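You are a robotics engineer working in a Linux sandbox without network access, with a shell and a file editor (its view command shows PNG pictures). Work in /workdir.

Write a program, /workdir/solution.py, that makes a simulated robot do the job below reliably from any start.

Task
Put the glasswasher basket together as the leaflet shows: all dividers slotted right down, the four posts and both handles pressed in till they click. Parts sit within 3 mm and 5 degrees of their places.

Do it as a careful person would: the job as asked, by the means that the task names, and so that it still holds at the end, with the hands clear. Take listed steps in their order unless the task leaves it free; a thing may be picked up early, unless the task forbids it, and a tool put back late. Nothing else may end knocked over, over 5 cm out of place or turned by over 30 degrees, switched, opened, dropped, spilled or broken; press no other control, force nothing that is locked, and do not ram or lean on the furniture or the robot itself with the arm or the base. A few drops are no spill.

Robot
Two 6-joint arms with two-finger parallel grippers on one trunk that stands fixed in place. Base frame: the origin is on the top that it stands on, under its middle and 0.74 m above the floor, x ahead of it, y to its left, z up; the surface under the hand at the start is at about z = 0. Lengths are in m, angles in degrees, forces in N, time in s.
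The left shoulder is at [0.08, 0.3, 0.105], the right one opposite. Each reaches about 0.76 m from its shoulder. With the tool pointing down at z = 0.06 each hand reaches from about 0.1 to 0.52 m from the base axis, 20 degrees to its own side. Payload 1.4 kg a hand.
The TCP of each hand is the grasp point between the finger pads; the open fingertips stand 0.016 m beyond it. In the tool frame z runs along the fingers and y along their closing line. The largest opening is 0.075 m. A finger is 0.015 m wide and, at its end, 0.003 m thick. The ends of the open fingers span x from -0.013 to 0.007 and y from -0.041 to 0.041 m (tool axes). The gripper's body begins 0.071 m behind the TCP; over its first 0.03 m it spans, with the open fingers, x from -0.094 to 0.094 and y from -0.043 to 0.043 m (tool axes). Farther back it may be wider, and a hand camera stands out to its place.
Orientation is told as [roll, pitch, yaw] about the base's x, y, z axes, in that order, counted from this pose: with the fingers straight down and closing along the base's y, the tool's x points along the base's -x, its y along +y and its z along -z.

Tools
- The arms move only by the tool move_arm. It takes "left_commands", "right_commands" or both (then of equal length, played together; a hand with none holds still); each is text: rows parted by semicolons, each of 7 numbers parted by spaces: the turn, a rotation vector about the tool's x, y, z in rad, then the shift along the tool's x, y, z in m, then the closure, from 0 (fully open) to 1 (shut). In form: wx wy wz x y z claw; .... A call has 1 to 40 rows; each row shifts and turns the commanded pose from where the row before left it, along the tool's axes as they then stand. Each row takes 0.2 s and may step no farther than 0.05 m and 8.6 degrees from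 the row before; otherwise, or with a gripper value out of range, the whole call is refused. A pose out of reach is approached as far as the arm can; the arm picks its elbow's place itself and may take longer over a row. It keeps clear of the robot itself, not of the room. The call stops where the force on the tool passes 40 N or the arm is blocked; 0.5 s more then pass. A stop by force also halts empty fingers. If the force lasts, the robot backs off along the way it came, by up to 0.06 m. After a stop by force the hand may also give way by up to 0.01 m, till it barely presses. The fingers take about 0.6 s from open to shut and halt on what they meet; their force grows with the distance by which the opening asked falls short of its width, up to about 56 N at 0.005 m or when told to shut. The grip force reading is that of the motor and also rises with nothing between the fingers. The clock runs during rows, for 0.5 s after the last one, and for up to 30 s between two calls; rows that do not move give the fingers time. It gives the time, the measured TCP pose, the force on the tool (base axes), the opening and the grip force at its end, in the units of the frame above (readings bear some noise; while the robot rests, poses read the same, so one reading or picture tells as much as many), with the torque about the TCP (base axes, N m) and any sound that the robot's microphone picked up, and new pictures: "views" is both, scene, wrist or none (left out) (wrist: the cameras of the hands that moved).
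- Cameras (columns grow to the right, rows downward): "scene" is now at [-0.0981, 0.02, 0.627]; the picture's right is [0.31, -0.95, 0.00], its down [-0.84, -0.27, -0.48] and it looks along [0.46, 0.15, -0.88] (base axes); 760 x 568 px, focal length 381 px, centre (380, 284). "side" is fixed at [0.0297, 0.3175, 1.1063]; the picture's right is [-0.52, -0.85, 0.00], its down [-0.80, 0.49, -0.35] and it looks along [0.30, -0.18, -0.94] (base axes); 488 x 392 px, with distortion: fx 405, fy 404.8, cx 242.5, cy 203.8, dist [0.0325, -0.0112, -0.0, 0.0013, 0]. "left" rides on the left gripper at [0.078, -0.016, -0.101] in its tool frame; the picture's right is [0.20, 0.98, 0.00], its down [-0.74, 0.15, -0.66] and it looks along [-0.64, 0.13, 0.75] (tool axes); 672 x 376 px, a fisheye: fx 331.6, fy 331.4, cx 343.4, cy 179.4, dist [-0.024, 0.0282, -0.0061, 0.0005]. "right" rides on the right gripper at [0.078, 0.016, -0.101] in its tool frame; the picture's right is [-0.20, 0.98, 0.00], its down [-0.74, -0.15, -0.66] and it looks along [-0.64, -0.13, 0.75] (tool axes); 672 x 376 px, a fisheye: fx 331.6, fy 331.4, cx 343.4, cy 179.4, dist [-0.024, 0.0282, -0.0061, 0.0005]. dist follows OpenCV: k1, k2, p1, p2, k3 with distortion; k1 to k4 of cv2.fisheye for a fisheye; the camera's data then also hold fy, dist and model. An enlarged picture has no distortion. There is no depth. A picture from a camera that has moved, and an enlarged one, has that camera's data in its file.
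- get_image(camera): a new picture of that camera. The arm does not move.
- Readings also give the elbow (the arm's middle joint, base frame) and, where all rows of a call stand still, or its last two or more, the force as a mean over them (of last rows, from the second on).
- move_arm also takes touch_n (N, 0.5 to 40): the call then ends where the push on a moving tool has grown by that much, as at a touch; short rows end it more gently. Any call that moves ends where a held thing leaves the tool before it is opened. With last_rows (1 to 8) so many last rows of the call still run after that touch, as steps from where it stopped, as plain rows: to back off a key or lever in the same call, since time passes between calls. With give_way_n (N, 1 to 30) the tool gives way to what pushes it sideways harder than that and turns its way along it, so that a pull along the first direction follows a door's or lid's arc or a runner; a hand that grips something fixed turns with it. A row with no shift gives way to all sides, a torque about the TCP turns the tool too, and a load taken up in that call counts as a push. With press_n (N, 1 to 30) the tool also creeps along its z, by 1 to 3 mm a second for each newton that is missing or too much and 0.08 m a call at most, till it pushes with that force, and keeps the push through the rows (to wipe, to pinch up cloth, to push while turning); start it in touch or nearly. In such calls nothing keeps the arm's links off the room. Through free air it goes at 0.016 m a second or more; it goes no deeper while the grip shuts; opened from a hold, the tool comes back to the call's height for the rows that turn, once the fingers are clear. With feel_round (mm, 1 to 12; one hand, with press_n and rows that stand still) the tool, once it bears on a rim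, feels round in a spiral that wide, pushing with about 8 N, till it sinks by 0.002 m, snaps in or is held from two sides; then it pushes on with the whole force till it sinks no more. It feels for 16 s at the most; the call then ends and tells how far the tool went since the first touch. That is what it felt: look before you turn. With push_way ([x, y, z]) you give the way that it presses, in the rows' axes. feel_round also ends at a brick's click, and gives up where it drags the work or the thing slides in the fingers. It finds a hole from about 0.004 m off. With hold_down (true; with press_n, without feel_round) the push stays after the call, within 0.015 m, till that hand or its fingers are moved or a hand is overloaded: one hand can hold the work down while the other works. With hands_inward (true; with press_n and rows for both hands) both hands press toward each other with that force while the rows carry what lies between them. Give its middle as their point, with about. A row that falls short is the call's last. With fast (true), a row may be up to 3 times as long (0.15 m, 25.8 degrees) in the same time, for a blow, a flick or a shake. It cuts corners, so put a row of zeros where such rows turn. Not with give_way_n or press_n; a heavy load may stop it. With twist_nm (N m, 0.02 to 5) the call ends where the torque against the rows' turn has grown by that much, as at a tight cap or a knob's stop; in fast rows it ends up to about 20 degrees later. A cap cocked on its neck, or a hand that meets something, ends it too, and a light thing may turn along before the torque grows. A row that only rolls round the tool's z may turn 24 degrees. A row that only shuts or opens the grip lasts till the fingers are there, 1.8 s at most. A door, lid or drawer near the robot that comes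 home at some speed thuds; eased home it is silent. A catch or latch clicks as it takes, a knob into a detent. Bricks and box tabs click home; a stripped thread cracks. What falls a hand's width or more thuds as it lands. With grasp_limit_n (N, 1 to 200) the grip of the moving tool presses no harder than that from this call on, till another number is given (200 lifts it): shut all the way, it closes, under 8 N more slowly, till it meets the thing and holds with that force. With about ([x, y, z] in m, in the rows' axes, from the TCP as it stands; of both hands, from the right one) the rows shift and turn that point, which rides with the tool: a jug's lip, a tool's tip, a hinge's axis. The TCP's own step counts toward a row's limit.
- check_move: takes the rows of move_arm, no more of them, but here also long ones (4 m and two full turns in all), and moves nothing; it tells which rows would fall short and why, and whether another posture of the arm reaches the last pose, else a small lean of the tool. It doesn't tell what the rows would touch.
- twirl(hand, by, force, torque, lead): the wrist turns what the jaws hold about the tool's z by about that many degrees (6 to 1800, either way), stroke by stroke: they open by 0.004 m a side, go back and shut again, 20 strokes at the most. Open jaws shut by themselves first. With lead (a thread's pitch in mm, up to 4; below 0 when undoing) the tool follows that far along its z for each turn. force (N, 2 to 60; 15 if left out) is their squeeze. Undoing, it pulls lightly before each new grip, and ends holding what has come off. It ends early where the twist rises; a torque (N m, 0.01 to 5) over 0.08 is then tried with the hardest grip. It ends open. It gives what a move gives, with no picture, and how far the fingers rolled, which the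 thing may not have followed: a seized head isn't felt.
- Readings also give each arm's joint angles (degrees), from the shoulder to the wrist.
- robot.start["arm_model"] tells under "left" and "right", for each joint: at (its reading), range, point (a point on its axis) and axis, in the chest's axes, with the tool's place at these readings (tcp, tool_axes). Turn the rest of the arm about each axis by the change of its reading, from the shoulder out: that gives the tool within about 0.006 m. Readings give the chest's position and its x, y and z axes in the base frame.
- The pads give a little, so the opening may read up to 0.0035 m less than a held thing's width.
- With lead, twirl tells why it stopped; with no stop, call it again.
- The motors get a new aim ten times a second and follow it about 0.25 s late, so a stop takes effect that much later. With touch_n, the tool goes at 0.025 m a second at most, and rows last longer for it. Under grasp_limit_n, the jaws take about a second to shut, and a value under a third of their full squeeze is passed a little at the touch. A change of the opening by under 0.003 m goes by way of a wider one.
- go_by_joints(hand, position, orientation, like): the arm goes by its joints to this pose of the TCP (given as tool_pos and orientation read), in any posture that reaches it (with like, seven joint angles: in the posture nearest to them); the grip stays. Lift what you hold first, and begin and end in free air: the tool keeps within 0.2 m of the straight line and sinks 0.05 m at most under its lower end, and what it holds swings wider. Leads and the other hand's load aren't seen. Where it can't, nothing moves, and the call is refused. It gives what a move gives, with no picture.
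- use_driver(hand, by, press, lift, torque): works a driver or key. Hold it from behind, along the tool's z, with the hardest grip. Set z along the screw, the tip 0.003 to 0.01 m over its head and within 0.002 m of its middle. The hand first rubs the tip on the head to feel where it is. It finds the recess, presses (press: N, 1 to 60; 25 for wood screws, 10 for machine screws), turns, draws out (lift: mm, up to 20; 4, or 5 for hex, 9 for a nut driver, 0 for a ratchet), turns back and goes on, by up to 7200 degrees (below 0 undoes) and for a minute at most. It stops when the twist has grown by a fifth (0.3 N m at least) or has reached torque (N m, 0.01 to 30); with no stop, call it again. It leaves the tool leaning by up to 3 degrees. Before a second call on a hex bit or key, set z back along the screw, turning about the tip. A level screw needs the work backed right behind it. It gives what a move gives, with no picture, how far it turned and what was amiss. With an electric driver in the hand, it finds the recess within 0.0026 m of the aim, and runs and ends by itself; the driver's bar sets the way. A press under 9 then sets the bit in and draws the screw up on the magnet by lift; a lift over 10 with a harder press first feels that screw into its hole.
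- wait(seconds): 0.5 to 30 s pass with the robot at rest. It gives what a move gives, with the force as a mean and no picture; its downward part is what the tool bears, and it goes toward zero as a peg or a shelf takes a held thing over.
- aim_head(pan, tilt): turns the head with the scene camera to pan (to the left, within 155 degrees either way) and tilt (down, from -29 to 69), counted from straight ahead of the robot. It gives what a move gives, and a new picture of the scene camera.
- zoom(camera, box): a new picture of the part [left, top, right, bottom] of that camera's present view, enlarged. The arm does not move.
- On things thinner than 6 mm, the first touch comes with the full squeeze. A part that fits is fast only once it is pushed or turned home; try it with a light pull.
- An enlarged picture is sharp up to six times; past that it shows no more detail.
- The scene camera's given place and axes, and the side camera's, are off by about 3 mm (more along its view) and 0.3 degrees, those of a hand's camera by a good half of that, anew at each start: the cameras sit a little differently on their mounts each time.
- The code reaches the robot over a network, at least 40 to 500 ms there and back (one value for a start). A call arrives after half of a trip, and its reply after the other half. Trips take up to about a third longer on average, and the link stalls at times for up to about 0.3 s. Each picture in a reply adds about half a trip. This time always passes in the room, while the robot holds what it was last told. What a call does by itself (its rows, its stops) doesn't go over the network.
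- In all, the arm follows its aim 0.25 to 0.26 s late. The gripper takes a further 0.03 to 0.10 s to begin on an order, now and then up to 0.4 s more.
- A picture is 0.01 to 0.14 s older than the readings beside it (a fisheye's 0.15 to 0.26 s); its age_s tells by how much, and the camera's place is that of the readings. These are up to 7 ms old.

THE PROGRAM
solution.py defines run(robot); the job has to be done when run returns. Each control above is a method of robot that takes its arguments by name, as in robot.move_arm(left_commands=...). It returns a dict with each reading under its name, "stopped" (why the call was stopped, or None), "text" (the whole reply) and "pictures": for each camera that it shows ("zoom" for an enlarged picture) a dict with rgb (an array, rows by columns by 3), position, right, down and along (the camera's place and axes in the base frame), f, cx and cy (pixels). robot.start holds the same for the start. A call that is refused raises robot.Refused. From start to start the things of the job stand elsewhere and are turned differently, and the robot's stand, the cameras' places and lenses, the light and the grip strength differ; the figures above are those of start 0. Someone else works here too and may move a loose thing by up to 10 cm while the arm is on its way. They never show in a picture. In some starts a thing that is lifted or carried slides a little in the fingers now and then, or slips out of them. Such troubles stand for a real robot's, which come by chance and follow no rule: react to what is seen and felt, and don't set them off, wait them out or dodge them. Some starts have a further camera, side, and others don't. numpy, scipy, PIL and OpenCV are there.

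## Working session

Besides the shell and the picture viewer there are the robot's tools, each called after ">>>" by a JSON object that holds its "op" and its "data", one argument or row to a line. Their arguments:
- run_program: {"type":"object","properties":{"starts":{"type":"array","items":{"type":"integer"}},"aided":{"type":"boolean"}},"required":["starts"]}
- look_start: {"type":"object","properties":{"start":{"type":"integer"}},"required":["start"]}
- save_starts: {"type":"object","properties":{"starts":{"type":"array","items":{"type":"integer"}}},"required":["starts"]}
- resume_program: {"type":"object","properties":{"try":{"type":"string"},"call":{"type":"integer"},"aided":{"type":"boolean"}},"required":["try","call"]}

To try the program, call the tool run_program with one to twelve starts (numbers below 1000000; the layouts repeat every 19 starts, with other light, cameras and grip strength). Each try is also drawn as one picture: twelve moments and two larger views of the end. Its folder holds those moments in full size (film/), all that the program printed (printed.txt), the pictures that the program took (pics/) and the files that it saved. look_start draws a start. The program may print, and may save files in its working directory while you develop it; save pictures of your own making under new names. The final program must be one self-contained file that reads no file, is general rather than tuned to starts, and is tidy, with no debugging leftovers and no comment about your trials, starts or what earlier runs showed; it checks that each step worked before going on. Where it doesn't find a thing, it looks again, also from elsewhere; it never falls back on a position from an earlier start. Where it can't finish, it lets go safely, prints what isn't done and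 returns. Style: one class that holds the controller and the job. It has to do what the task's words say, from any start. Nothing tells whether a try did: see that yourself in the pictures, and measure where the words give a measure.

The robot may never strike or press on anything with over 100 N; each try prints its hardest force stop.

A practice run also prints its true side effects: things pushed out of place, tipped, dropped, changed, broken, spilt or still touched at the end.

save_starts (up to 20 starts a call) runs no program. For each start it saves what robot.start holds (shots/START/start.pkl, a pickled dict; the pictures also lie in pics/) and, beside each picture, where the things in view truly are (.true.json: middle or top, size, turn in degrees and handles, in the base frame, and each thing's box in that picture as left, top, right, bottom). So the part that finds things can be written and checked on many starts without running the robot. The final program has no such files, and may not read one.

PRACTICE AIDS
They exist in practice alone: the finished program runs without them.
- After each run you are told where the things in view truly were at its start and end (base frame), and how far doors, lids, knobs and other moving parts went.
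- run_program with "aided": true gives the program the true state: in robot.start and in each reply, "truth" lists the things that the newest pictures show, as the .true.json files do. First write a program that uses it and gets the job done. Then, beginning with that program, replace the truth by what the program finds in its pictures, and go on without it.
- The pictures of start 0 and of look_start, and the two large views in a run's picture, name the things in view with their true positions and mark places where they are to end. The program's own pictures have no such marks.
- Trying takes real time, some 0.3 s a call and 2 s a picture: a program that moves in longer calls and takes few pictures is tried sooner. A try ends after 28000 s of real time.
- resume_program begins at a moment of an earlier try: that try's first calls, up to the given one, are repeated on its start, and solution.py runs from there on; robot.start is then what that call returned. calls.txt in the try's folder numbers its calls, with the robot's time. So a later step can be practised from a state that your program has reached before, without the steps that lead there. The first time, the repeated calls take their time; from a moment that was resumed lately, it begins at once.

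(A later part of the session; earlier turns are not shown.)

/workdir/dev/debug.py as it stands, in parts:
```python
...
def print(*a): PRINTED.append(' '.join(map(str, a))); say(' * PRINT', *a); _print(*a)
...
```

View /tmp/m2.png

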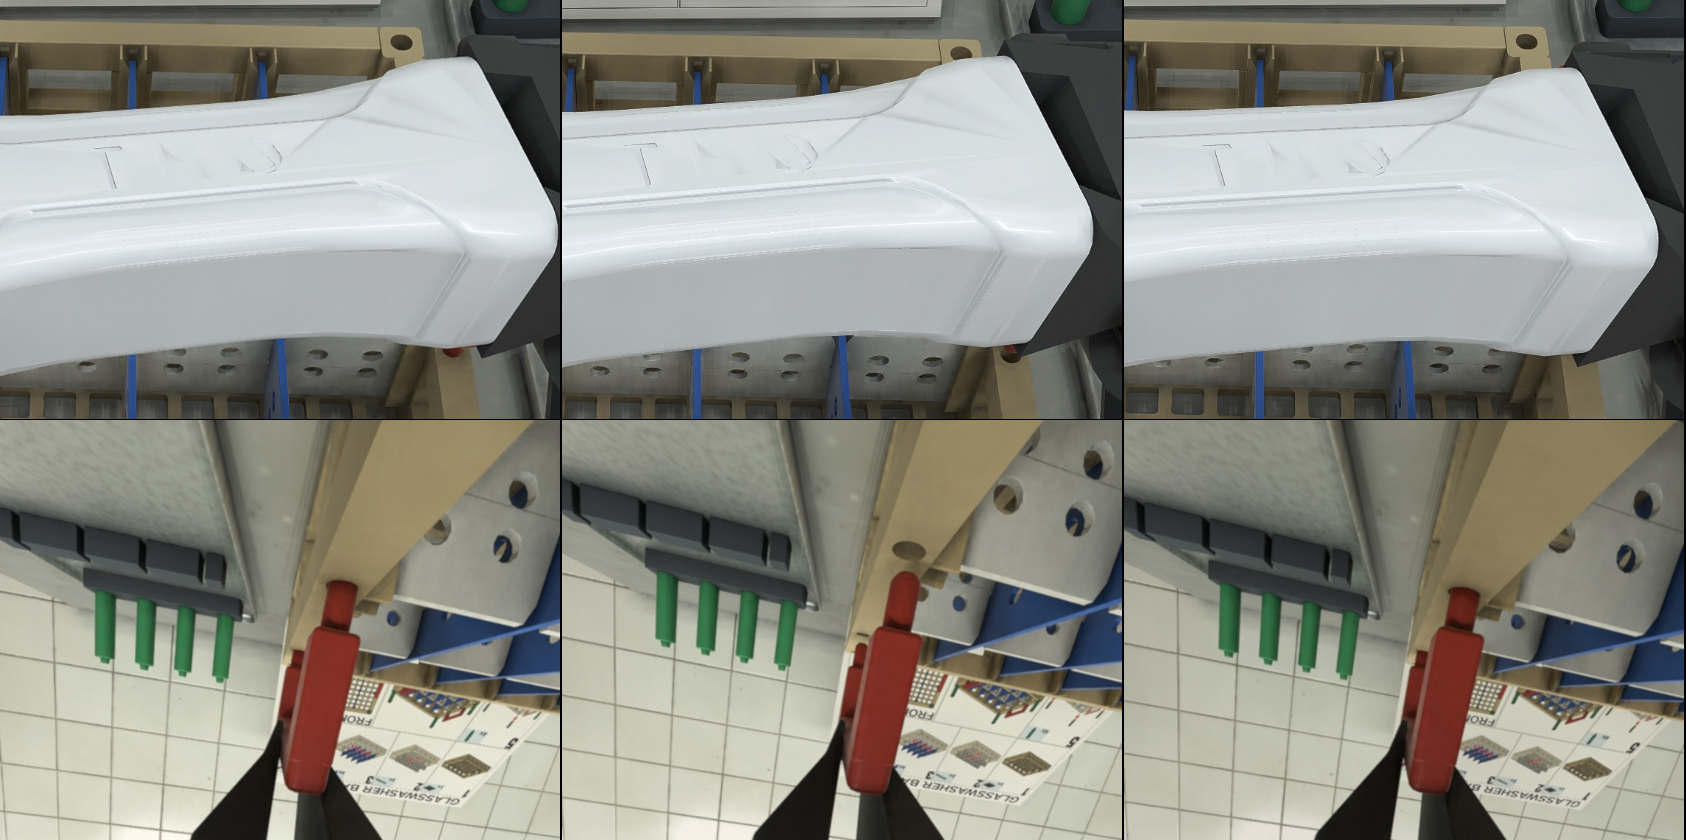

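>>> {"op": "run_program", "data": {
  "starts": [17101,17105,17107,17109,17111,17115,17118,290032,999983,730002,555574,658234]
}}

```text
start 17101: the program ran to its end; ended at 723 s after 440 calls; force stops 0; side effects: none; picture: runs/035_start17101/film.png
truly, at the start (base frame, m): glasswasher basket middle [0.294, -0.005, 0.036], turned -94.0 degrees; long divider middle [0.348, 0.349, 0.034], turned 3.0 degrees; long divider middle [0.35, 0.299, 0.034], turned 3.0 degrees; cross divider middle [0.289, -0.278, 0.034], turned -93.0 degrees; cross divider middle [0.287, -0.323, 0.034], turned -93.0 degrees; cross divider middle [0.284, -0.368, 0.034], turned -93.0 degrees; cross divider middle [0.282, -0.413, 0.034], turned -93.0 degrees; stacking post middle [0.472, -0.288, 0.052], turned -93.0 degrees; stacking post middle [0.469, -0.333, 0.052], turned -93.0 degrees; stacking post middle [0.467, -0.378, 0.052], turned -93.0 degrees; stacking post middle [0.465, -0.423, 0.052], turned -93.0 degrees; basket handle middle [0.259, 0.414, 0.039], turned -87.0 degrees; basket handle middle [0.429, 0.423, 0.039], turned -87.0 degrees; basket handle pan middle [0.347, 0.364, 0.012], turned -87.0 degrees; basket post pan middle [0.328, -0.348, 0.012], turned -93.0 degrees; glasswasher basket leaflet middle [0.568, -0.001, 0.133], turned -90.0 degrees
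truly, at the end (base frame, m): glasswasher basket middle [0.294, -0.005, 0.036], turned -94.0 degrees; long divider middle [0.335, -0.008, 0.036], turned -94.0 degrees; long divider middle [0.251, -0.001, 0.036], turned -94.0 degrees; cross divider middle [0.286, -0.105, 0.036], turned -94.0 degrees; cross divider middle [0.295, 0.029, 0.036], turned -94.0 degrees; cross divider middle [0.291, -0.038, 0.036], turned -94.0 degrees; cross divider middle [0.3, 0.097, 0.036], turned -94.0 degrees; stacking post middle [0.437, 0.16, 0.102], turned 11.0 degrees; stacking post middle [0.15, -0.169, 0.102], turned -63.0 degrees; stacking post middle [0.175, 0.178, 0.102], turned 71.0 degrees; stacking post middle [0.412, -0.188, 0.102], turned -93.0 degrees; basket handle middle [0.281, -0.181, 0.089], turned -94.0 degrees; basket handle middle [0.306, 0.172, 0.089], turned -94.0 degrees

start 17105: the program ran to its end; ended at 810 s after 457 calls; force stops 0; side effects: none; picture: runs/035_start17105/film.png
truly, at the start (base frame, m): glasswasher basket middle [0.351, 0.009, 0.036], turned -94.0 degrees; long divider middle [0.352, 0.338, 0.034], turned 1.0 degrees; long divider middle [0.352, 0.288, 0.034], turned 1.0 degrees; cross divider middle [0.307, -0.272, 0.034], turned -94.0 degrees; cross divider middle [0.304, -0.317, 0.034], turned -94.0 degrees; cross divider middle [0.302, -0.362, 0.034], turned -94.0 degrees; cross divider middle [0.299, -0.407, 0.034], turned -94.0 degrees; stacking post middle [0.49, -0.284, 0.052], turned -94.0 degrees; stacking post middle [0.487, -0.329, 0.052], turned -94.0 degrees; stacking post middle [0.484, -0.374, 0.052], turned -94.0 degrees; stacking post middle [0.481, -0.419, 0.052], turned -94.0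 degrees; basket handle middle [0.266, 0.406, 0.039], turned -89.0 degrees; basket handle middle [0.436, 0.409, 0.039], turned -89.0 degrees; basket handle pan middle [0.351, 0.353, 0.012], turned -89.0 degrees; basket post pan middle [0.346, -0.342, 0.012], turned -94.0 degrees; glasswasher basket leaflet middle [0.627, 0.015, 0.133], turned -91.0 degrees
truly, at the end (base frame, m): glasswasher basket middle [0.35, 0.009, 0.036], turned -94.0 degrees; long divider middle [0.392, 0.006, 0.036], turned -94.0 degrees; long divider middle [0.307, 0.012, 0.036], turned -94.0 degrees; cross divider middle [0.351, 0.043, 0.036], turned -94.0 degrees; cross divider middle [0.347, -0.024, 0.036], turned -94.0 degrees; cross divider middle [0.343, -0.092, 0.036], turned -94.0 degrees; cross divider middle [0.357, 0.11, 0.036], turned -94.0 degrees; stacking post middle [0.231, 0.192, 0.102], turned -79.0 degrees; stacking post middle [0.469, -0.174, 0.102], turned -154.0 degrees; stacking post middle [0.207, -0.156, 0.102], turned -94.0 degrees; stacking post middle [0.493, 0.174, 0.102], turned 54.0 degrees; basket handle middle [0.338, -0.168, 0.089], turned -94.0 degrees; basket handle middle [0.362, 0.186, 0.089], turned -94.0 degrees

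start 17107: the program ran to its end; ended at 788 s after 443 calls; force stops 0; side effects: none; picture: runs/035_start17107/film.png
truly, at the start (base frame, m): glasswasher basket middle [0.346, -0.092, 0.036], turned -90.0 degrees; long divider middle [0.394, 0.245, 0.034], turned -4.0 degrees; long divider middle [0.39, 0.195, 0.034], turned -4.0 degrees; cross divider middle [0.36, -0.374, 0.034], turned -92.0 degrees; cross divider middle [0.359, -0.419, 0.034], turned -92.0 degrees; cross divider middle [0.358, -0.464, 0.034], turned -92.0 degrees; cross divider middle [0.356, -0.509, 0.034], turned -92.0 degrees; stacking post middle [0.543, -0.379, 0.052], turned -92.0 degrees; stacking post middle [0.542, -0.424, 0.052], turned -92.0 degrees; stacking post middle [0.541, -0.469, 0.052], turned -92.0 degrees; stacking post middle [0.539, -0.514, 0.052], turned -92.0 degrees; basket handle middle [0.314, 0.321, 0.039], turned -94.0 degrees; basket handle middle [0.484, 0.308, 0.039], turned -94.0 degrees; basket handle pan middle [0.395, 0.26, 0.012], turned -94.0 degrees; basket post pan middle [0.401, -0.443, 0.012], turned -92.0 degrees; blue tape gun middle [0.264, 0.595, 0.029], turned 5.0 degrees
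truly, at the end (base frame, m): glasswasher basket middle [0.345, -0.092, 0.036], turned -90.0 degrees; long divider middle [0.388, -0.092, 0.036], turned -90.0 degrees; long divider middle [0.304, -0.091, 0.036], turned -90.0 degrees; cross divider middle [0.345, -0.125, 0.036], turned -90.0 degrees; cross divider middle [0.346, 0.01, 0.036], turned -90.0 degrees; cross divider middle [0.346, -0.193, 0.036], turned -90.0 degrees; cross divider middle [0.346, -0.057, 0.036], turned -90.0 degrees; stacking post middle [0.215, 0.083, 0.102], turned 14.0 degrees; stacking post middle [0.213, -0.265, 0.102], turned -31.0 degrees; stacking post middle [0.476, -0.266, 0.102], turned -90.0 degrees; stacking post middle [0.478, 0.082, 0.102], turned -14.0 degrees; basket handle middle [0.346, 0.085, 0.089], turned -91.0 degrees; basket handle middle [0.344, -0.269, 0.089], turned -90.0 degrees

start 17109: the program ran to its end; ended at 867 s after 437 calls; force stops 0; side effects: none; picture: runs/035_start17109/film.png
truly, at the start (base frame, m): glasswasher basket middle [0.328, 0.215, 0.036], turned -87.0 degrees; long divider middle [0.353, 0.545, 0.034], turned 7.0 degrees; long divider middle [0.359, 0.495, 0.034], turned 7.0 degrees; cross divider middle [0.309, -0.063, 0.034], turned -91.0 degrees; cross divider middle [0.308, -0.108, 0.034], turned -91.0 degrees; cross divider middle [0.308, -0.153, 0.034], turned -91.0 degrees; cross divider middle [0.307, -0.198, 0.034], turned -91.0 degrees; stacking post middle [0.492, -0.065, 0.052], turned -91.0 degrees; stacking post middle [0.491, -0.11, 0.052], turned -91.0 degrees; stacking post middle [0.491, -0.155, 0.052], turned -91.0 degrees; stacking post middle [0.49, -0.2, 0.052], turned -91.0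 degrees; basket handle middle [0.26, 0.605, 0.039], turned -83.0 degrees; basket handle middle [0.429, 0.624, 0.039], turned -83.0 degrees; basket post pan middle [0.351, -0.131, 0.012], turned -91.0 degrees; glasswasher basket leaflet middle [0.616, 0.209, 0.133], turned -88.0 degrees; basket handle pan middle [0.351, 0.56, 0.012], turned -83.0 degrees
truly, at the end (base frame, m): glasswasher basket middle [0.327, 0.214, 0.036], turned -87.0 degrees; long divider middle [0.286, 0.212, 0.036], turned -87.0 degrees; long divider middle [0.37, 0.217, 0.036], turned -87.0 degrees; cross divider middle [0.326, 0.248, 0.036], turned -87.0 degrees; cross divider middle [0.33, 0.18, 0.036], turned -87.0 degrees; cross divider middle [0.322, 0.316, 0.036], turned -87.0 degrees; cross divider middle [0.333, 0.113, 0.036], turned -87.0 degrees; stacking post middle [0.187, 0.381, 0.102], turned -12.0 degrees; stacking post middle [0.449, 0.395, 0.102], turned 63.0 degrees; stacking post middle [0.205, 0.034, 0.102], turned -88.0 degrees; stacking post middle [0.468, 0.048, 0.102], turned -146.0 degrees; basket handle middle [0.318, 0.391, 0.089], turned -87.0 degrees; basket handle middle [0.337, 0.038, 0.089], turned -87.0 degrees

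start 17111: the program ran to its end; ended at 824 s after 434 calls; force stops 0; side effects: none; picture: runs/035_start17111/film.png
truly, at the start (base frame, m): glasswasher basket middle [0.269, 0.034, 0.036], turned 6.0 degrees; long divider middle [0.363, 0.345, 0.034], turned -1.0 degrees; long divider middle [0.362, 0.295, 0.034], turned -1.0 degrees; cross divider middle [0.356, -0.277, 0.034], turned -92.0 degrees; cross divider middle [0.354, -0.322, 0.034], turned -92.0 degrees; cross divider middle [0.352, -0.367, 0.034], turned -92.0 degrees; cross divider middle [0.35, -0.412, 0.034], turned -92.0 degrees; stacking post middle [0.539, -0.285, 0.052], turned -92.0 degrees; stacking post middle [0.537, -0.33, 0.052], turned -92.0 degrees; stacking post middle [0.535, -0.375, 0.052], turned -92.0 degrees; stacking post middle [0.533, -0.42, 0.052], turned -92.0 degrees; basket handle middle [0.279, 0.416, 0.039], turned -91.0 degrees; basket handle middle [0.449, 0.414, 0.039], turned -91.0 degrees; basket handle pan middle [0.363, 0.36, 0.012], turned -91.0 degrees; basket post pan middle [0.396, -0.346, 0.012], turned -92.0 degrees; glasswasher basket leaflet middle [0.624, 0.015, 0.133], turned -91.0 degrees
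truly, at the end (base frame, m): glasswasher basket middle [0.268, 0.033, 0.036], turned 6.0 degrees; long divider middle [0.273, -0.008, 0.036], turned 6.0 degrees; long divider middle [0.263, 0.076, 0.036], turned 6.0 degrees; cross divider middle [0.302, 0.037, 0.036], turned 6.0 degrees; cross divider middle [0.369, 0.045, 0.036], turned 6.0 degrees; cross divider middle [0.234, 0.03, 0.036], turned 6.0 degrees; cross divider middle [0.168, 0.022, 0.036], turned 6.0 degrees; stacking post middle [0.456, -0.079, 0.102], turned -84.0 degrees; stacking post middle [0.081, 0.145, 0.102], turned 7.0 degrees; stacking post middle [0.11, -0.116, 0.102], turned 36.0 degrees; stacking post middle [0.427, 0.183, 0.102], turned -23.0 degrees; basket handle middle [0.092, 0.014, 0.089], turned -174.0 degrees; basket handle middle [0.444, 0.052, 0.089], turned -174.0 degrees

start 17115: the program ran to its end; ended at 904 s after 463 calls; force stops 0; side effects: none; picture: runs/035_start17115/film.png
truly, at the start (base frame, m): glasswasher basket middle [0.306, -0.01, 0.036], turned -89.0 degrees; long divider middle [0.375, 0.338, 0.034], turned -3.0 degrees; long divider middle [0.372, 0.288, 0.034], turned -3.0 degrees; cross divider middle [0.349, -0.273, 0.034], turned -93.0 degrees; cross divider middle [0.347, -0.318, 0.034], turned -93.0 degrees; cross divider middle [0.344, -0.363, 0.034], turned -93.0 degrees; cross divider middle [0.341, -0.408, 0.034], turned -93.0 degrees; stacking post middle [0.532, -0.284, 0.052], turned -93.0 degrees; stacking post middle [0.529, -0.328, 0.052], turned -93.0 degrees; stacking post middle [0.527, -0.373, 0.052], turned -93.0 degrees; stacking post middle [0.524, -0.418, 0.052], turned -93.0 degrees; basket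 handle middle [0.294, 0.412, 0.039], turned -93.0 degrees; basket handle middle [0.463, 0.403, 0.039], turned -93.0 degrees; basket handle pan middle [0.376, 0.353, 0.012], turned -93.0 degrees; basket post pan middle [0.388, -0.343, 0.012], turned -93.0 degrees; glasswasher basket leaflet middle [0.629, 0.002, 0.133], turned -90.0 degrees
truly, at the end (base frame, m): glasswasher basket middle [0.306, -0.011, 0.036], turned -89.0 degrees; long divider middle [0.348, -0.01, 0.036], turned -89.0 degrees; long divider middle [0.264, -0.012, 0.036], turned -89.0 degrees; cross divider middle [0.305, 0.023, 0.036], turned -89.0 degrees; cross divider middle [0.307, -0.044, 0.036], turned -89.0 degrees; cross divider middle [0.308, -0.112, 0.036], turned -89.0 degrees; cross divider middle [0.304, 0.09, 0.036], turned -89.0 degrees; stacking post middle [0.434, 0.166, 0.102], turned 0.0 degrees; stacking post middle [0.171, 0.161, 0.102], turned 1.0 degrees; stacking post middle [0.178, -0.187, 0.102], turned -89.0 degrees; stacking post middle [0.441, -0.182, 0.102], turned -88.0 degrees; basket handle middle [0.31, -0.188, 0.089], turned -89.0 degrees; basket handle middle [0.303, 0.166, 0.089], turned -89.0 degrees

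start 17118: the program ran to its end; ended at 703 s after 434 calls; force stops 0; side effects: none; picture: runs/035_start17118/film.png
truly, at the start (base frame, m): glasswasher basket middle [0.317, 0.108, 0.036], turned -84.0 degrees; long divider middle [0.389, 0.446, 0.034], turned 6.0 degrees; long divider middle [0.394, 0.396, 0.034], turned 6.0 degrees; cross divider middle [0.326, -0.179, 0.034], turned -93.0 degrees; cross divider middle [0.324, -0.224, 0.034], turned -93.0 degrees; cross divider middle [0.322, -0.269, 0.034], turned -93.0 degrees; cross divider middle [0.32, -0.313, 0.034], turned -93.0 degrees; stacking post middle [0.509, -0.187, 0.052], turned -93.0 degrees; stacking post middle [0.507, -0.232, 0.052], turned -93.0 degrees; stacking post middle [0.505, -0.277, 0.052], turned -93.0 degrees; stacking post middle [0.503, -0.322, 0.052], turned -93.0 degrees; basket handle middle [0.297, 0.508, 0.039], turned -84.0 degrees; basket handle middle [0.467, 0.524, 0.039], turned -84.0 degrees; basket post pan middle [0.366, -0.248, 0.012], turned -93.0 degrees; basket handle pan middle [0.387, 0.461, 0.012], turned -84.0 degrees; glasswasher basket leaflet middle [0.616, 0.102, 0.133], turned -90.0 degrees
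truly, at the end (base frame, m): glasswasher basket middle [0.316, 0.108, 0.036], turned -84.0 degrees; long divider middle [0.358, 0.112, 0.036], turned -84.0 degrees; long divider middle [0.275, 0.104, 0.036], turned -84.0 degrees; cross divider middle [0.306, 0.209, 0.036], turned -84.0 degrees; cross divider middle [0.313, 0.142, 0.036], turned -84.0 degrees; cross divider middle [0.327, 0.007, 0.036], turned -84.0 degrees; cross divider middle [0.319, 0.074, 0.036], turned -84.0 degrees; stacking post middle [0.43, 0.294, 0.102], turned -129.0 degrees; stacking post middle [0.465, -0.052, 0.102], turned -85.0 degrees; stacking post middle [0.203, -0.078, 0.102], turned -39.0 degrees; stacking post middle [0.168, 0.268, 0.102], turned -10.0 degrees; basket handle middle [0.299, 0.284, 0.089], turned -84.0 degrees; basket handle middle [0.334, -0.068, 0.089], turned -84.0 degrees

start 290032: the program ran to its end; ended at 741 s after 447 calls; force stops 0; side effects: none; picture: runs/035_start290032/film.png
truly, at the start (base frame, m): glasswasher basket middle [0.355, 0.132, 0.036], turned -142.0 degrees; long divider middle [0.643, 0.336, 0.034], turned -37.0 degrees; long divider middle [0.613, 0.296, 0.034], turned -37.0 degrees; cross divider middle [0.205, -0.097, 0.034], turned -139.0 degrees; cross divider middle [0.171, -0.126, 0.034], turned -139.0 degrees; cross divider middle [0.136, -0.155, 0.034], turned -139.0 degrees; cross divider middle [0.102, -0.185, 0.034], turned -139.0 degrees; stacking post middle [0.324, -0.236, 0.052], turned -139.0 degrees; stacking post middle [0.289, -0.265, 0.052], turned -139.0 degrees; stacking post middle [0.255, -0.294, 0.052], turned -139.0 degrees; stacking post middle [0.221, -0.324, 0.052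], turned -139.0 degrees; basket handle middle [0.617, 0.443, 0.039], turned -127.0 degrees; basket handle middle [0.753, 0.341, 0.039], turned -127.0 degrees; basket post pan middle [0.181, -0.173, 0.012], turned -139.0 degrees; basket handle pan middle [0.652, 0.348, 0.012], turned -127.0 degrees; glasswasher basket leaflet middle [0.586, -0.09, 0.133], turned -134.0 degrees
truly, at the end (base frame, m): glasswasher basket middle [0.354, 0.132, 0.036], turned -142.0 degrees; long divider middle [0.328, 0.165, 0.036], turned 38.0 degrees; long divider middle [0.381, 0.099, 0.036], turned 38.0 degrees; cross divider middle [0.434, 0.195, 0.036], turned -142.0 degrees; cross divider middle [0.274, 0.069, 0.036], turned -142.0 degrees; cross divider middle [0.328, 0.111, 0.036], turned -142.0 degrees; cross divider middle [0.381, 0.153, 0.036], turned -142.0 degrees; stacking post middle [0.409, 0.343, 0.102], turned -37.0 degrees; stacking post middle [0.572, 0.137, 0.102], turned -128.0 degrees; stacking post middle [0.299, -0.079, 0.102], turned -68.0 degrees; stacking post middle [0.136, 0.127, 0.102], turned -52.0 degrees; basket handle middle [0.493, 0.242, 0.089], turned -141.0 degrees; basket handle middle [0.215, 0.022, 0.089], turned -142.0 degrees

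start 999983: the program ran to its end; ended at 800 s after 427 calls; force stops 0; side effects: none; picture: runs/035_start999983/film.png
truly, at the start (base frame, m): glasswasher basket middle [0.28, 0.04, 0.036], turned -85.0 degrees; long divider middle [0.336, 0.366, 0.034], turned 1.0 degrees; long divider middle [0.337, 0.316, 0.034], turned 1.0 degrees; cross divider middle [0.281, -0.215, 0.034], turned -93.0 degrees; cross divider middle [0.279, -0.26, 0.034], turned -93.0 degrees; cross divider middle [0.277, -0.305, 0.034], turned -93.0 degrees; cross divider middle [0.275, -0.35, 0.034], turned -93.0 degrees; stacking post middle [0.464, -0.224, 0.052], turned -93.0 degrees; stacking post middle [0.462, -0.269, 0.052], turned -93.0 degrees; stacking post middle [0.46, -0.314, 0.052], turned -93.0 degrees; stacking post middle [0.457, -0.359, 0.052], turned -93.0 degrees; basket handle middle [0.251, 0.435, 0.039], turned -89.0 degrees; basket handle middle [0.421, 0.437, 0.039], turned -89.0 degrees; basket post pan middle [0.321, -0.284, 0.012], turned -93.0 degrees; basket handle pan middle [0.336, 0.381, 0.012], turned -89.0 degrees; glasswasher basket leaflet middle [0.575, 0.05, 0.133], turned -90.0 degrees
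truly, at the end (base frame, m): glasswasher basket middle [0.279, 0.04, 0.036], turned -85.0 degrees; long divider middle [0.32, 0.043, 0.036], turned -85.0 degrees; long divider middle [0.236, 0.036, 0.036], turned -85.0 degrees; cross divider middle [0.27, 0.141, 0.036], turned -85.0 degrees; cross divider middle [0.276, 0.074, 0.036], turned -85.0 degrees; cross divider middle [0.281, 0.006, 0.036], turned -85.0 degrees; cross divider middle [0.286, -0.061, 0.036], turned -85.0 degrees; stacking post middle [0.134, 0.203, 0.102], turned -71.0 degrees; stacking post middle [0.162, -0.144, 0.102], turned -161.0 degrees; stacking post middle [0.424, -0.123, 0.102], turned -85.0 degrees; stacking post middle [0.396, 0.224, 0.102], turned -25.0 degrees; basket handle middle [0.293, -0.137, 0.089], turned -85.0 degrees; basket handle middle [0.265, 0.216, 0.089], turned -85.0 degrees; basket post pan middle [0.32, -0.282, 0.012], turned -93.0 degrees

start 730002: the program ran to its end; ended at 769 s after 423 calls; force stops 0; side effects: none; picture: runs/035_start730002/film.png
truly, at the start (base frame, m): glasswasher basket middle [0.283, -0.006, 0.036], turned 171.0 degrees; long divider middle [0.355, 0.334, 0.034], turned -3.0 degrees; long divider middle [0.352, 0.284, 0.034], turned -3.0 degrees; cross divider middle [0.362, -0.273, 0.034], turned -95.0 degrees; cross divider middle [0.358, -0.318, 0.034], turned -95.0 degrees; cross divider middle [0.354, -0.363, 0.034], turned -95.0 degrees; cross divider middle [0.351, -0.408, 0.034], turned -95.0 degrees; stacking post middle [0.544, -0.288, 0.052], turned -95.0 degrees; stacking post middle [0.54, -0.333, 0.052], turned -95.0 degrees; stacking post middle [0.537, -0.378, 0.052], turned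 -95.0 degrees; stacking post middle [0.533, -0.422, 0.052], turned -95.0 degrees; basket handle middle [0.273, 0.408, 0.039], turned -93.0 degrees; basket handle middle [0.443, 0.4, 0.039], turned -93.0 degrees; basket handle pan middle [0.355, 0.349, 0.012], turned -93.0 degrees; basket post pan middle [0.399, -0.344, 0.012], turned -95.0 degrees; glasswasher basket leaflet middle [0.616, 0.002, 0.133], turned -92.0 degrees
truly, at the end (base frame, m): glasswasher basket middle [0.282, -0.006, 0.036], turned 171.0 degrees; long divider middle [0.275, -0.048, 0.036], turned -9.0 degrees; long divider middle [0.288, 0.035, 0.036], turned -9.0 degrees; cross divider middle [0.382, -0.023, 0.036], turned -9.0 degrees; cross divider middle [0.315, -0.012, 0.036], turned -9.0 degrees; cross divider middle [0.248, -0.001, 0.036], turned -9.0 degrees; cross divider middle [0.181, 0.01, 0.036], turned -9.0 degrees; stacking post middle [0.433, -0.163, 0.102], turned -84.0 degrees; stacking post middle [0.474, 0.097, 0.102], turned -84.0 degrees; stacking post middle [0.13, 0.15, 0.102], turned 35.0 degrees; stacking post middle [0.09, -0.109, 0.102], turned 51.0 degrees; basket handle middle [0.457, -0.034, 0.089], turned 171.0 degrees; basket handle middle [0.107, 0.021, 0.089], turned 171.0 degrees

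start 555574: the program ran to its end; ended at 730 s after 438 calls; force stops 0; side effects: none; picture: runs/035_start555574/film.png
truly, at the start (base frame, m): glasswasher basket middle [0.286, 0.005, 0.036], turned -91.0 degrees; long divider middle [0.356, 0.348, 0.034], turned -4.0 degrees; long divider middle [0.352, 0.298, 0.034], turned -4.0 degrees; cross divider middle [0.326, -0.274, 0.034], turned -94.0 degrees; cross divider middle [0.323, -0.319, 0.034], turned -94.0 degrees; cross divider middle [0.32, -0.364, 0.034], turned -94.0 degrees; cross divider middle [0.318, -0.409, 0.034], turned -94.0 degrees; stacking post middle [0.509, -0.285, 0.052], turned -94.0 degrees; stacking post middle [0.506, -0.33, 0.052], turned -94.0 degrees; stacking post middle [0.503, -0.375, 0.052], turned -94.0 degrees; stacking post middle [0.5, -0.42, 0.052], turned -94.0 degrees; basket handle middle [0.277, 0.424, 0.039], turned -94.0 degrees; basket handle middle [0.446, 0.411, 0.039], turned -94.0 degrees; basket handle pan middle [0.357, 0.363, 0.012], turned -94.0 degrees; basket post pan middle [0.365, -0.344, 0.012], turned -94.0 degrees; glasswasher basket leaflet middle [0.609, 0.009, 0.133], turned -89.0 degrees
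truly, at the end (base frame, m): glasswasher basket middle [0.285, 0.005, 0.036], turned -91.0 degrees; long divider middle [0.327, 0.004, 0.036], turned -91.0 degrees; long divider middle [0.243, 0.006, 0.036], turned -91.0 degrees; cross divider middle [0.284, -0.028, 0.036], turned -91.0 degrees; cross divider middle [0.285, 0.039, 0.036], turned -91.0 degrees; cross divider middle [0.283, -0.096, 0.036], turned -91.0 degrees; cross divider middle [0.287, 0.107, 0.036], turned -91.0 degrees; stacking post middle [0.15, -0.166, 0.102], turned -1.0 degrees; stacking post middle [0.157, 0.182, 0.102], turned 58.0 degrees; stacking post middle [0.413, -0.171, 0.102], turned -92.0 degrees; stacking post middle [0.42, 0.177, 0.102], turned -15.0 degrees; basket handle middle [0.282, -0.172, 0.089], turned -91.0 degrees; basket handle middle [0.289, 0.182, 0.089], turned -91.0 degrees

start 658234: the program ran to its end; ended at 907 s after 456 calls; force stops 0; side effects: none; picture: runs/035_start658234/film.png
truly, at the start (base frame, m): glasswasher basket middle [0.287, 0.052, 0.036], turned -92.0 degrees; long divider middle [0.396, 0.392, 0.034], turned 2.0 degrees; long divider middle [0.398, 0.342, 0.034], turned 2.0 degrees; cross divider middle [0.327, -0.208, 0.034], turned -90.0 degrees; cross divider middle [0.327, -0.253, 0.034], turned -90.0 degrees; cross divider middle [0.327, -0.298, 0.034], turned -90.0 degrees; cross divider middle [0.327, -0.343, 0.034], turned -90.0 degrees; stacking post middle [0.51, -0.208, 0.052], turned -90.0 degrees; stacking post middle [0.51, -0.253, 0.052], turned -90.0 degrees; stacking post middle [0.51, -0.298, 0.052], turned -90.0 degrees; stacking post middle [0.51, -0.343, 0.052], turned -90.0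 degrees; basket handle middle [0.309, 0.459, 0.039], turned -88.0 degrees; basket handle middle [0.479, 0.465, 0.039], turned -88.0 degrees; basket post pan middle [0.37, -0.275, 0.012], turned -90.0 degrees; basket handle pan middle [0.395, 0.407, 0.012], turned -88.0 degrees; glasswasher basket leaflet middle [0.624, 0.061, 0.133], turned -88.0 degrees
truly, at the end (base frame, m): glasswasher basket middle [0.286, 0.051, 0.036], turned -92.0 degrees; long divider middle [0.244, 0.052, 0.036], turned -92.0 degrees; long divider middle [0.328, 0.049, 0.036], turned -92.0 degrees; cross divider middle [0.29, 0.152, 0.036], turned -92.0 degrees; cross divider middle [0.282, -0.05, 0.036], turned -92.0 degrees; cross divider middle [0.284, 0.017, 0.036], turned -92.0 degrees; cross divider middle [0.288, 0.085, 0.036], turned -92.0 degrees; stacking post middle [0.149, -0.119, 0.102], turned -47.0 degrees; stacking post middle [0.16, 0.229, 0.102], turned -77.0 degrees; stacking post middle [0.412, -0.127, 0.102], turned -92.0 degrees; stacking post middle [0.423, 0.221, 0.102], turned -31.0 degrees; basket handle middle [0.281, -0.126, 0.089], turned -92.0 degrees; basket handle middle [0.292, 0.228, 0.089], turned -92.0 degrees
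```

```bash
cd /workdir; cmp solution.py final_025.py && cmp solution.py runs/035_start17101/solution.py && cmp solution.py runs/034_start15202/solution.py && echo "solution.py is the file that ran in 034 and 035"; grep -H . runs/03[45]_*/printed.txt; ls -d runs/03[45]_* | sed 's/.*start//' | awk '{print $1%19}' | sort -nu | tr '\n' ' '; echo; grep -c '^class ' solution.py; grep -n -E "open\(|pickle|truth|sys\.path" solution.py
```

```text
solution.py is the file that ran in 034 and 035
runs/034_start15202/printed.txt:Setback: the handle and the basket are not seen as they should be
0 1 2 3 4 5 6 7 8 9 10 11 12 13 14 15 16 17 18 
1
```

```bash
cd /workdir && cmp solution.py final_025.py && echo same && wc -l solution.py && python3 -c "import ast;ast.parse(open('solution.py').read());print('parses')" && grep -n "^class \|^def \|open(" solution.py
```

```text
same
1500 solution.py
parses
28:def unit(v):
32:def dot(a, b):
36:def pose(place=(0, 0, 0), turn=(0, 0, 0)):
47:def turn_of(T):
51:def frame(place, axes):
55:def apply(T, points):
60:def flat(x, y, z=0, yaw=0):
64:def between(A, B, step, angle=6 * DEG):
80:def along(corners, step):
90:def round_hole(x, y, radius, count):
96:def rectangle(x, y, half_x, half_y):
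100:def mirrored(half):
104:def plate(outline, holes, half, rounding=0):
130:def turned(profile, x=0):
152:def shape(name, colour, bodies, boxes, spots, **more):
161:def part(name, colour, bodies, boxes, spots, thickness, holds, turns, **more):
176:def divider(name, colour, half, slots, slots_up, cells, holds):
188:def handle():
200:def post():
209:def rack(half_length, half_width, top, slots=()):
218:def basket():
267:def camera_pose(picture):
271:def white_balance(rgb):
283:def tint(rgb, colour):
302:def project(view, points):
307:def placed(T, group):
311:def corners_of(group):
316:def hidden(points, eye, things=(), balls=()):
334:def outline(thing, eye):
351:def visible_edges(group, T, view):
367:def match_edges(group, edges, T, view, width):
413:def doubt(axes, turn, shift, more=0):
419:def moved(sightings, doubts, state):
426:def refine(sightings, doubts, state):
464:def beginnings(sightings, doubts):
502:def solve(sightings, doubts, enough=.75, tries=4, start=0):
513:def fit(group, view, guess, turn, shift, **options):
518:def search(group, view, count=4):
568:def arm_geometry(start, side):
592:def link_poses(arm, q):
600:def tool_at(arm, q):
604:def jacobian(arm, q):
612:def joints_for(arm, tools):
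641:def slack(arm, q):
652:def hand_balls(sign, opening):
666:def carried(T, balls):
671:def link_balls(arm, q, truly=True):
678:def gap(balls, others):
685:def clearance(balls, things):
700:def bent(arm, tools, turns):
706:def as_true(arm, tools, change=0):
712:def error_slopes(arm, reading):
718:def as_read(arm, tools):
734:def raised(T, height):
738:def approach(tools, top):
744:def on_table(T):
748:def sits(kind, T, place):
753:def penalty(shortfall):
757:class BasketAssembly:
1499:def run(robot):
```

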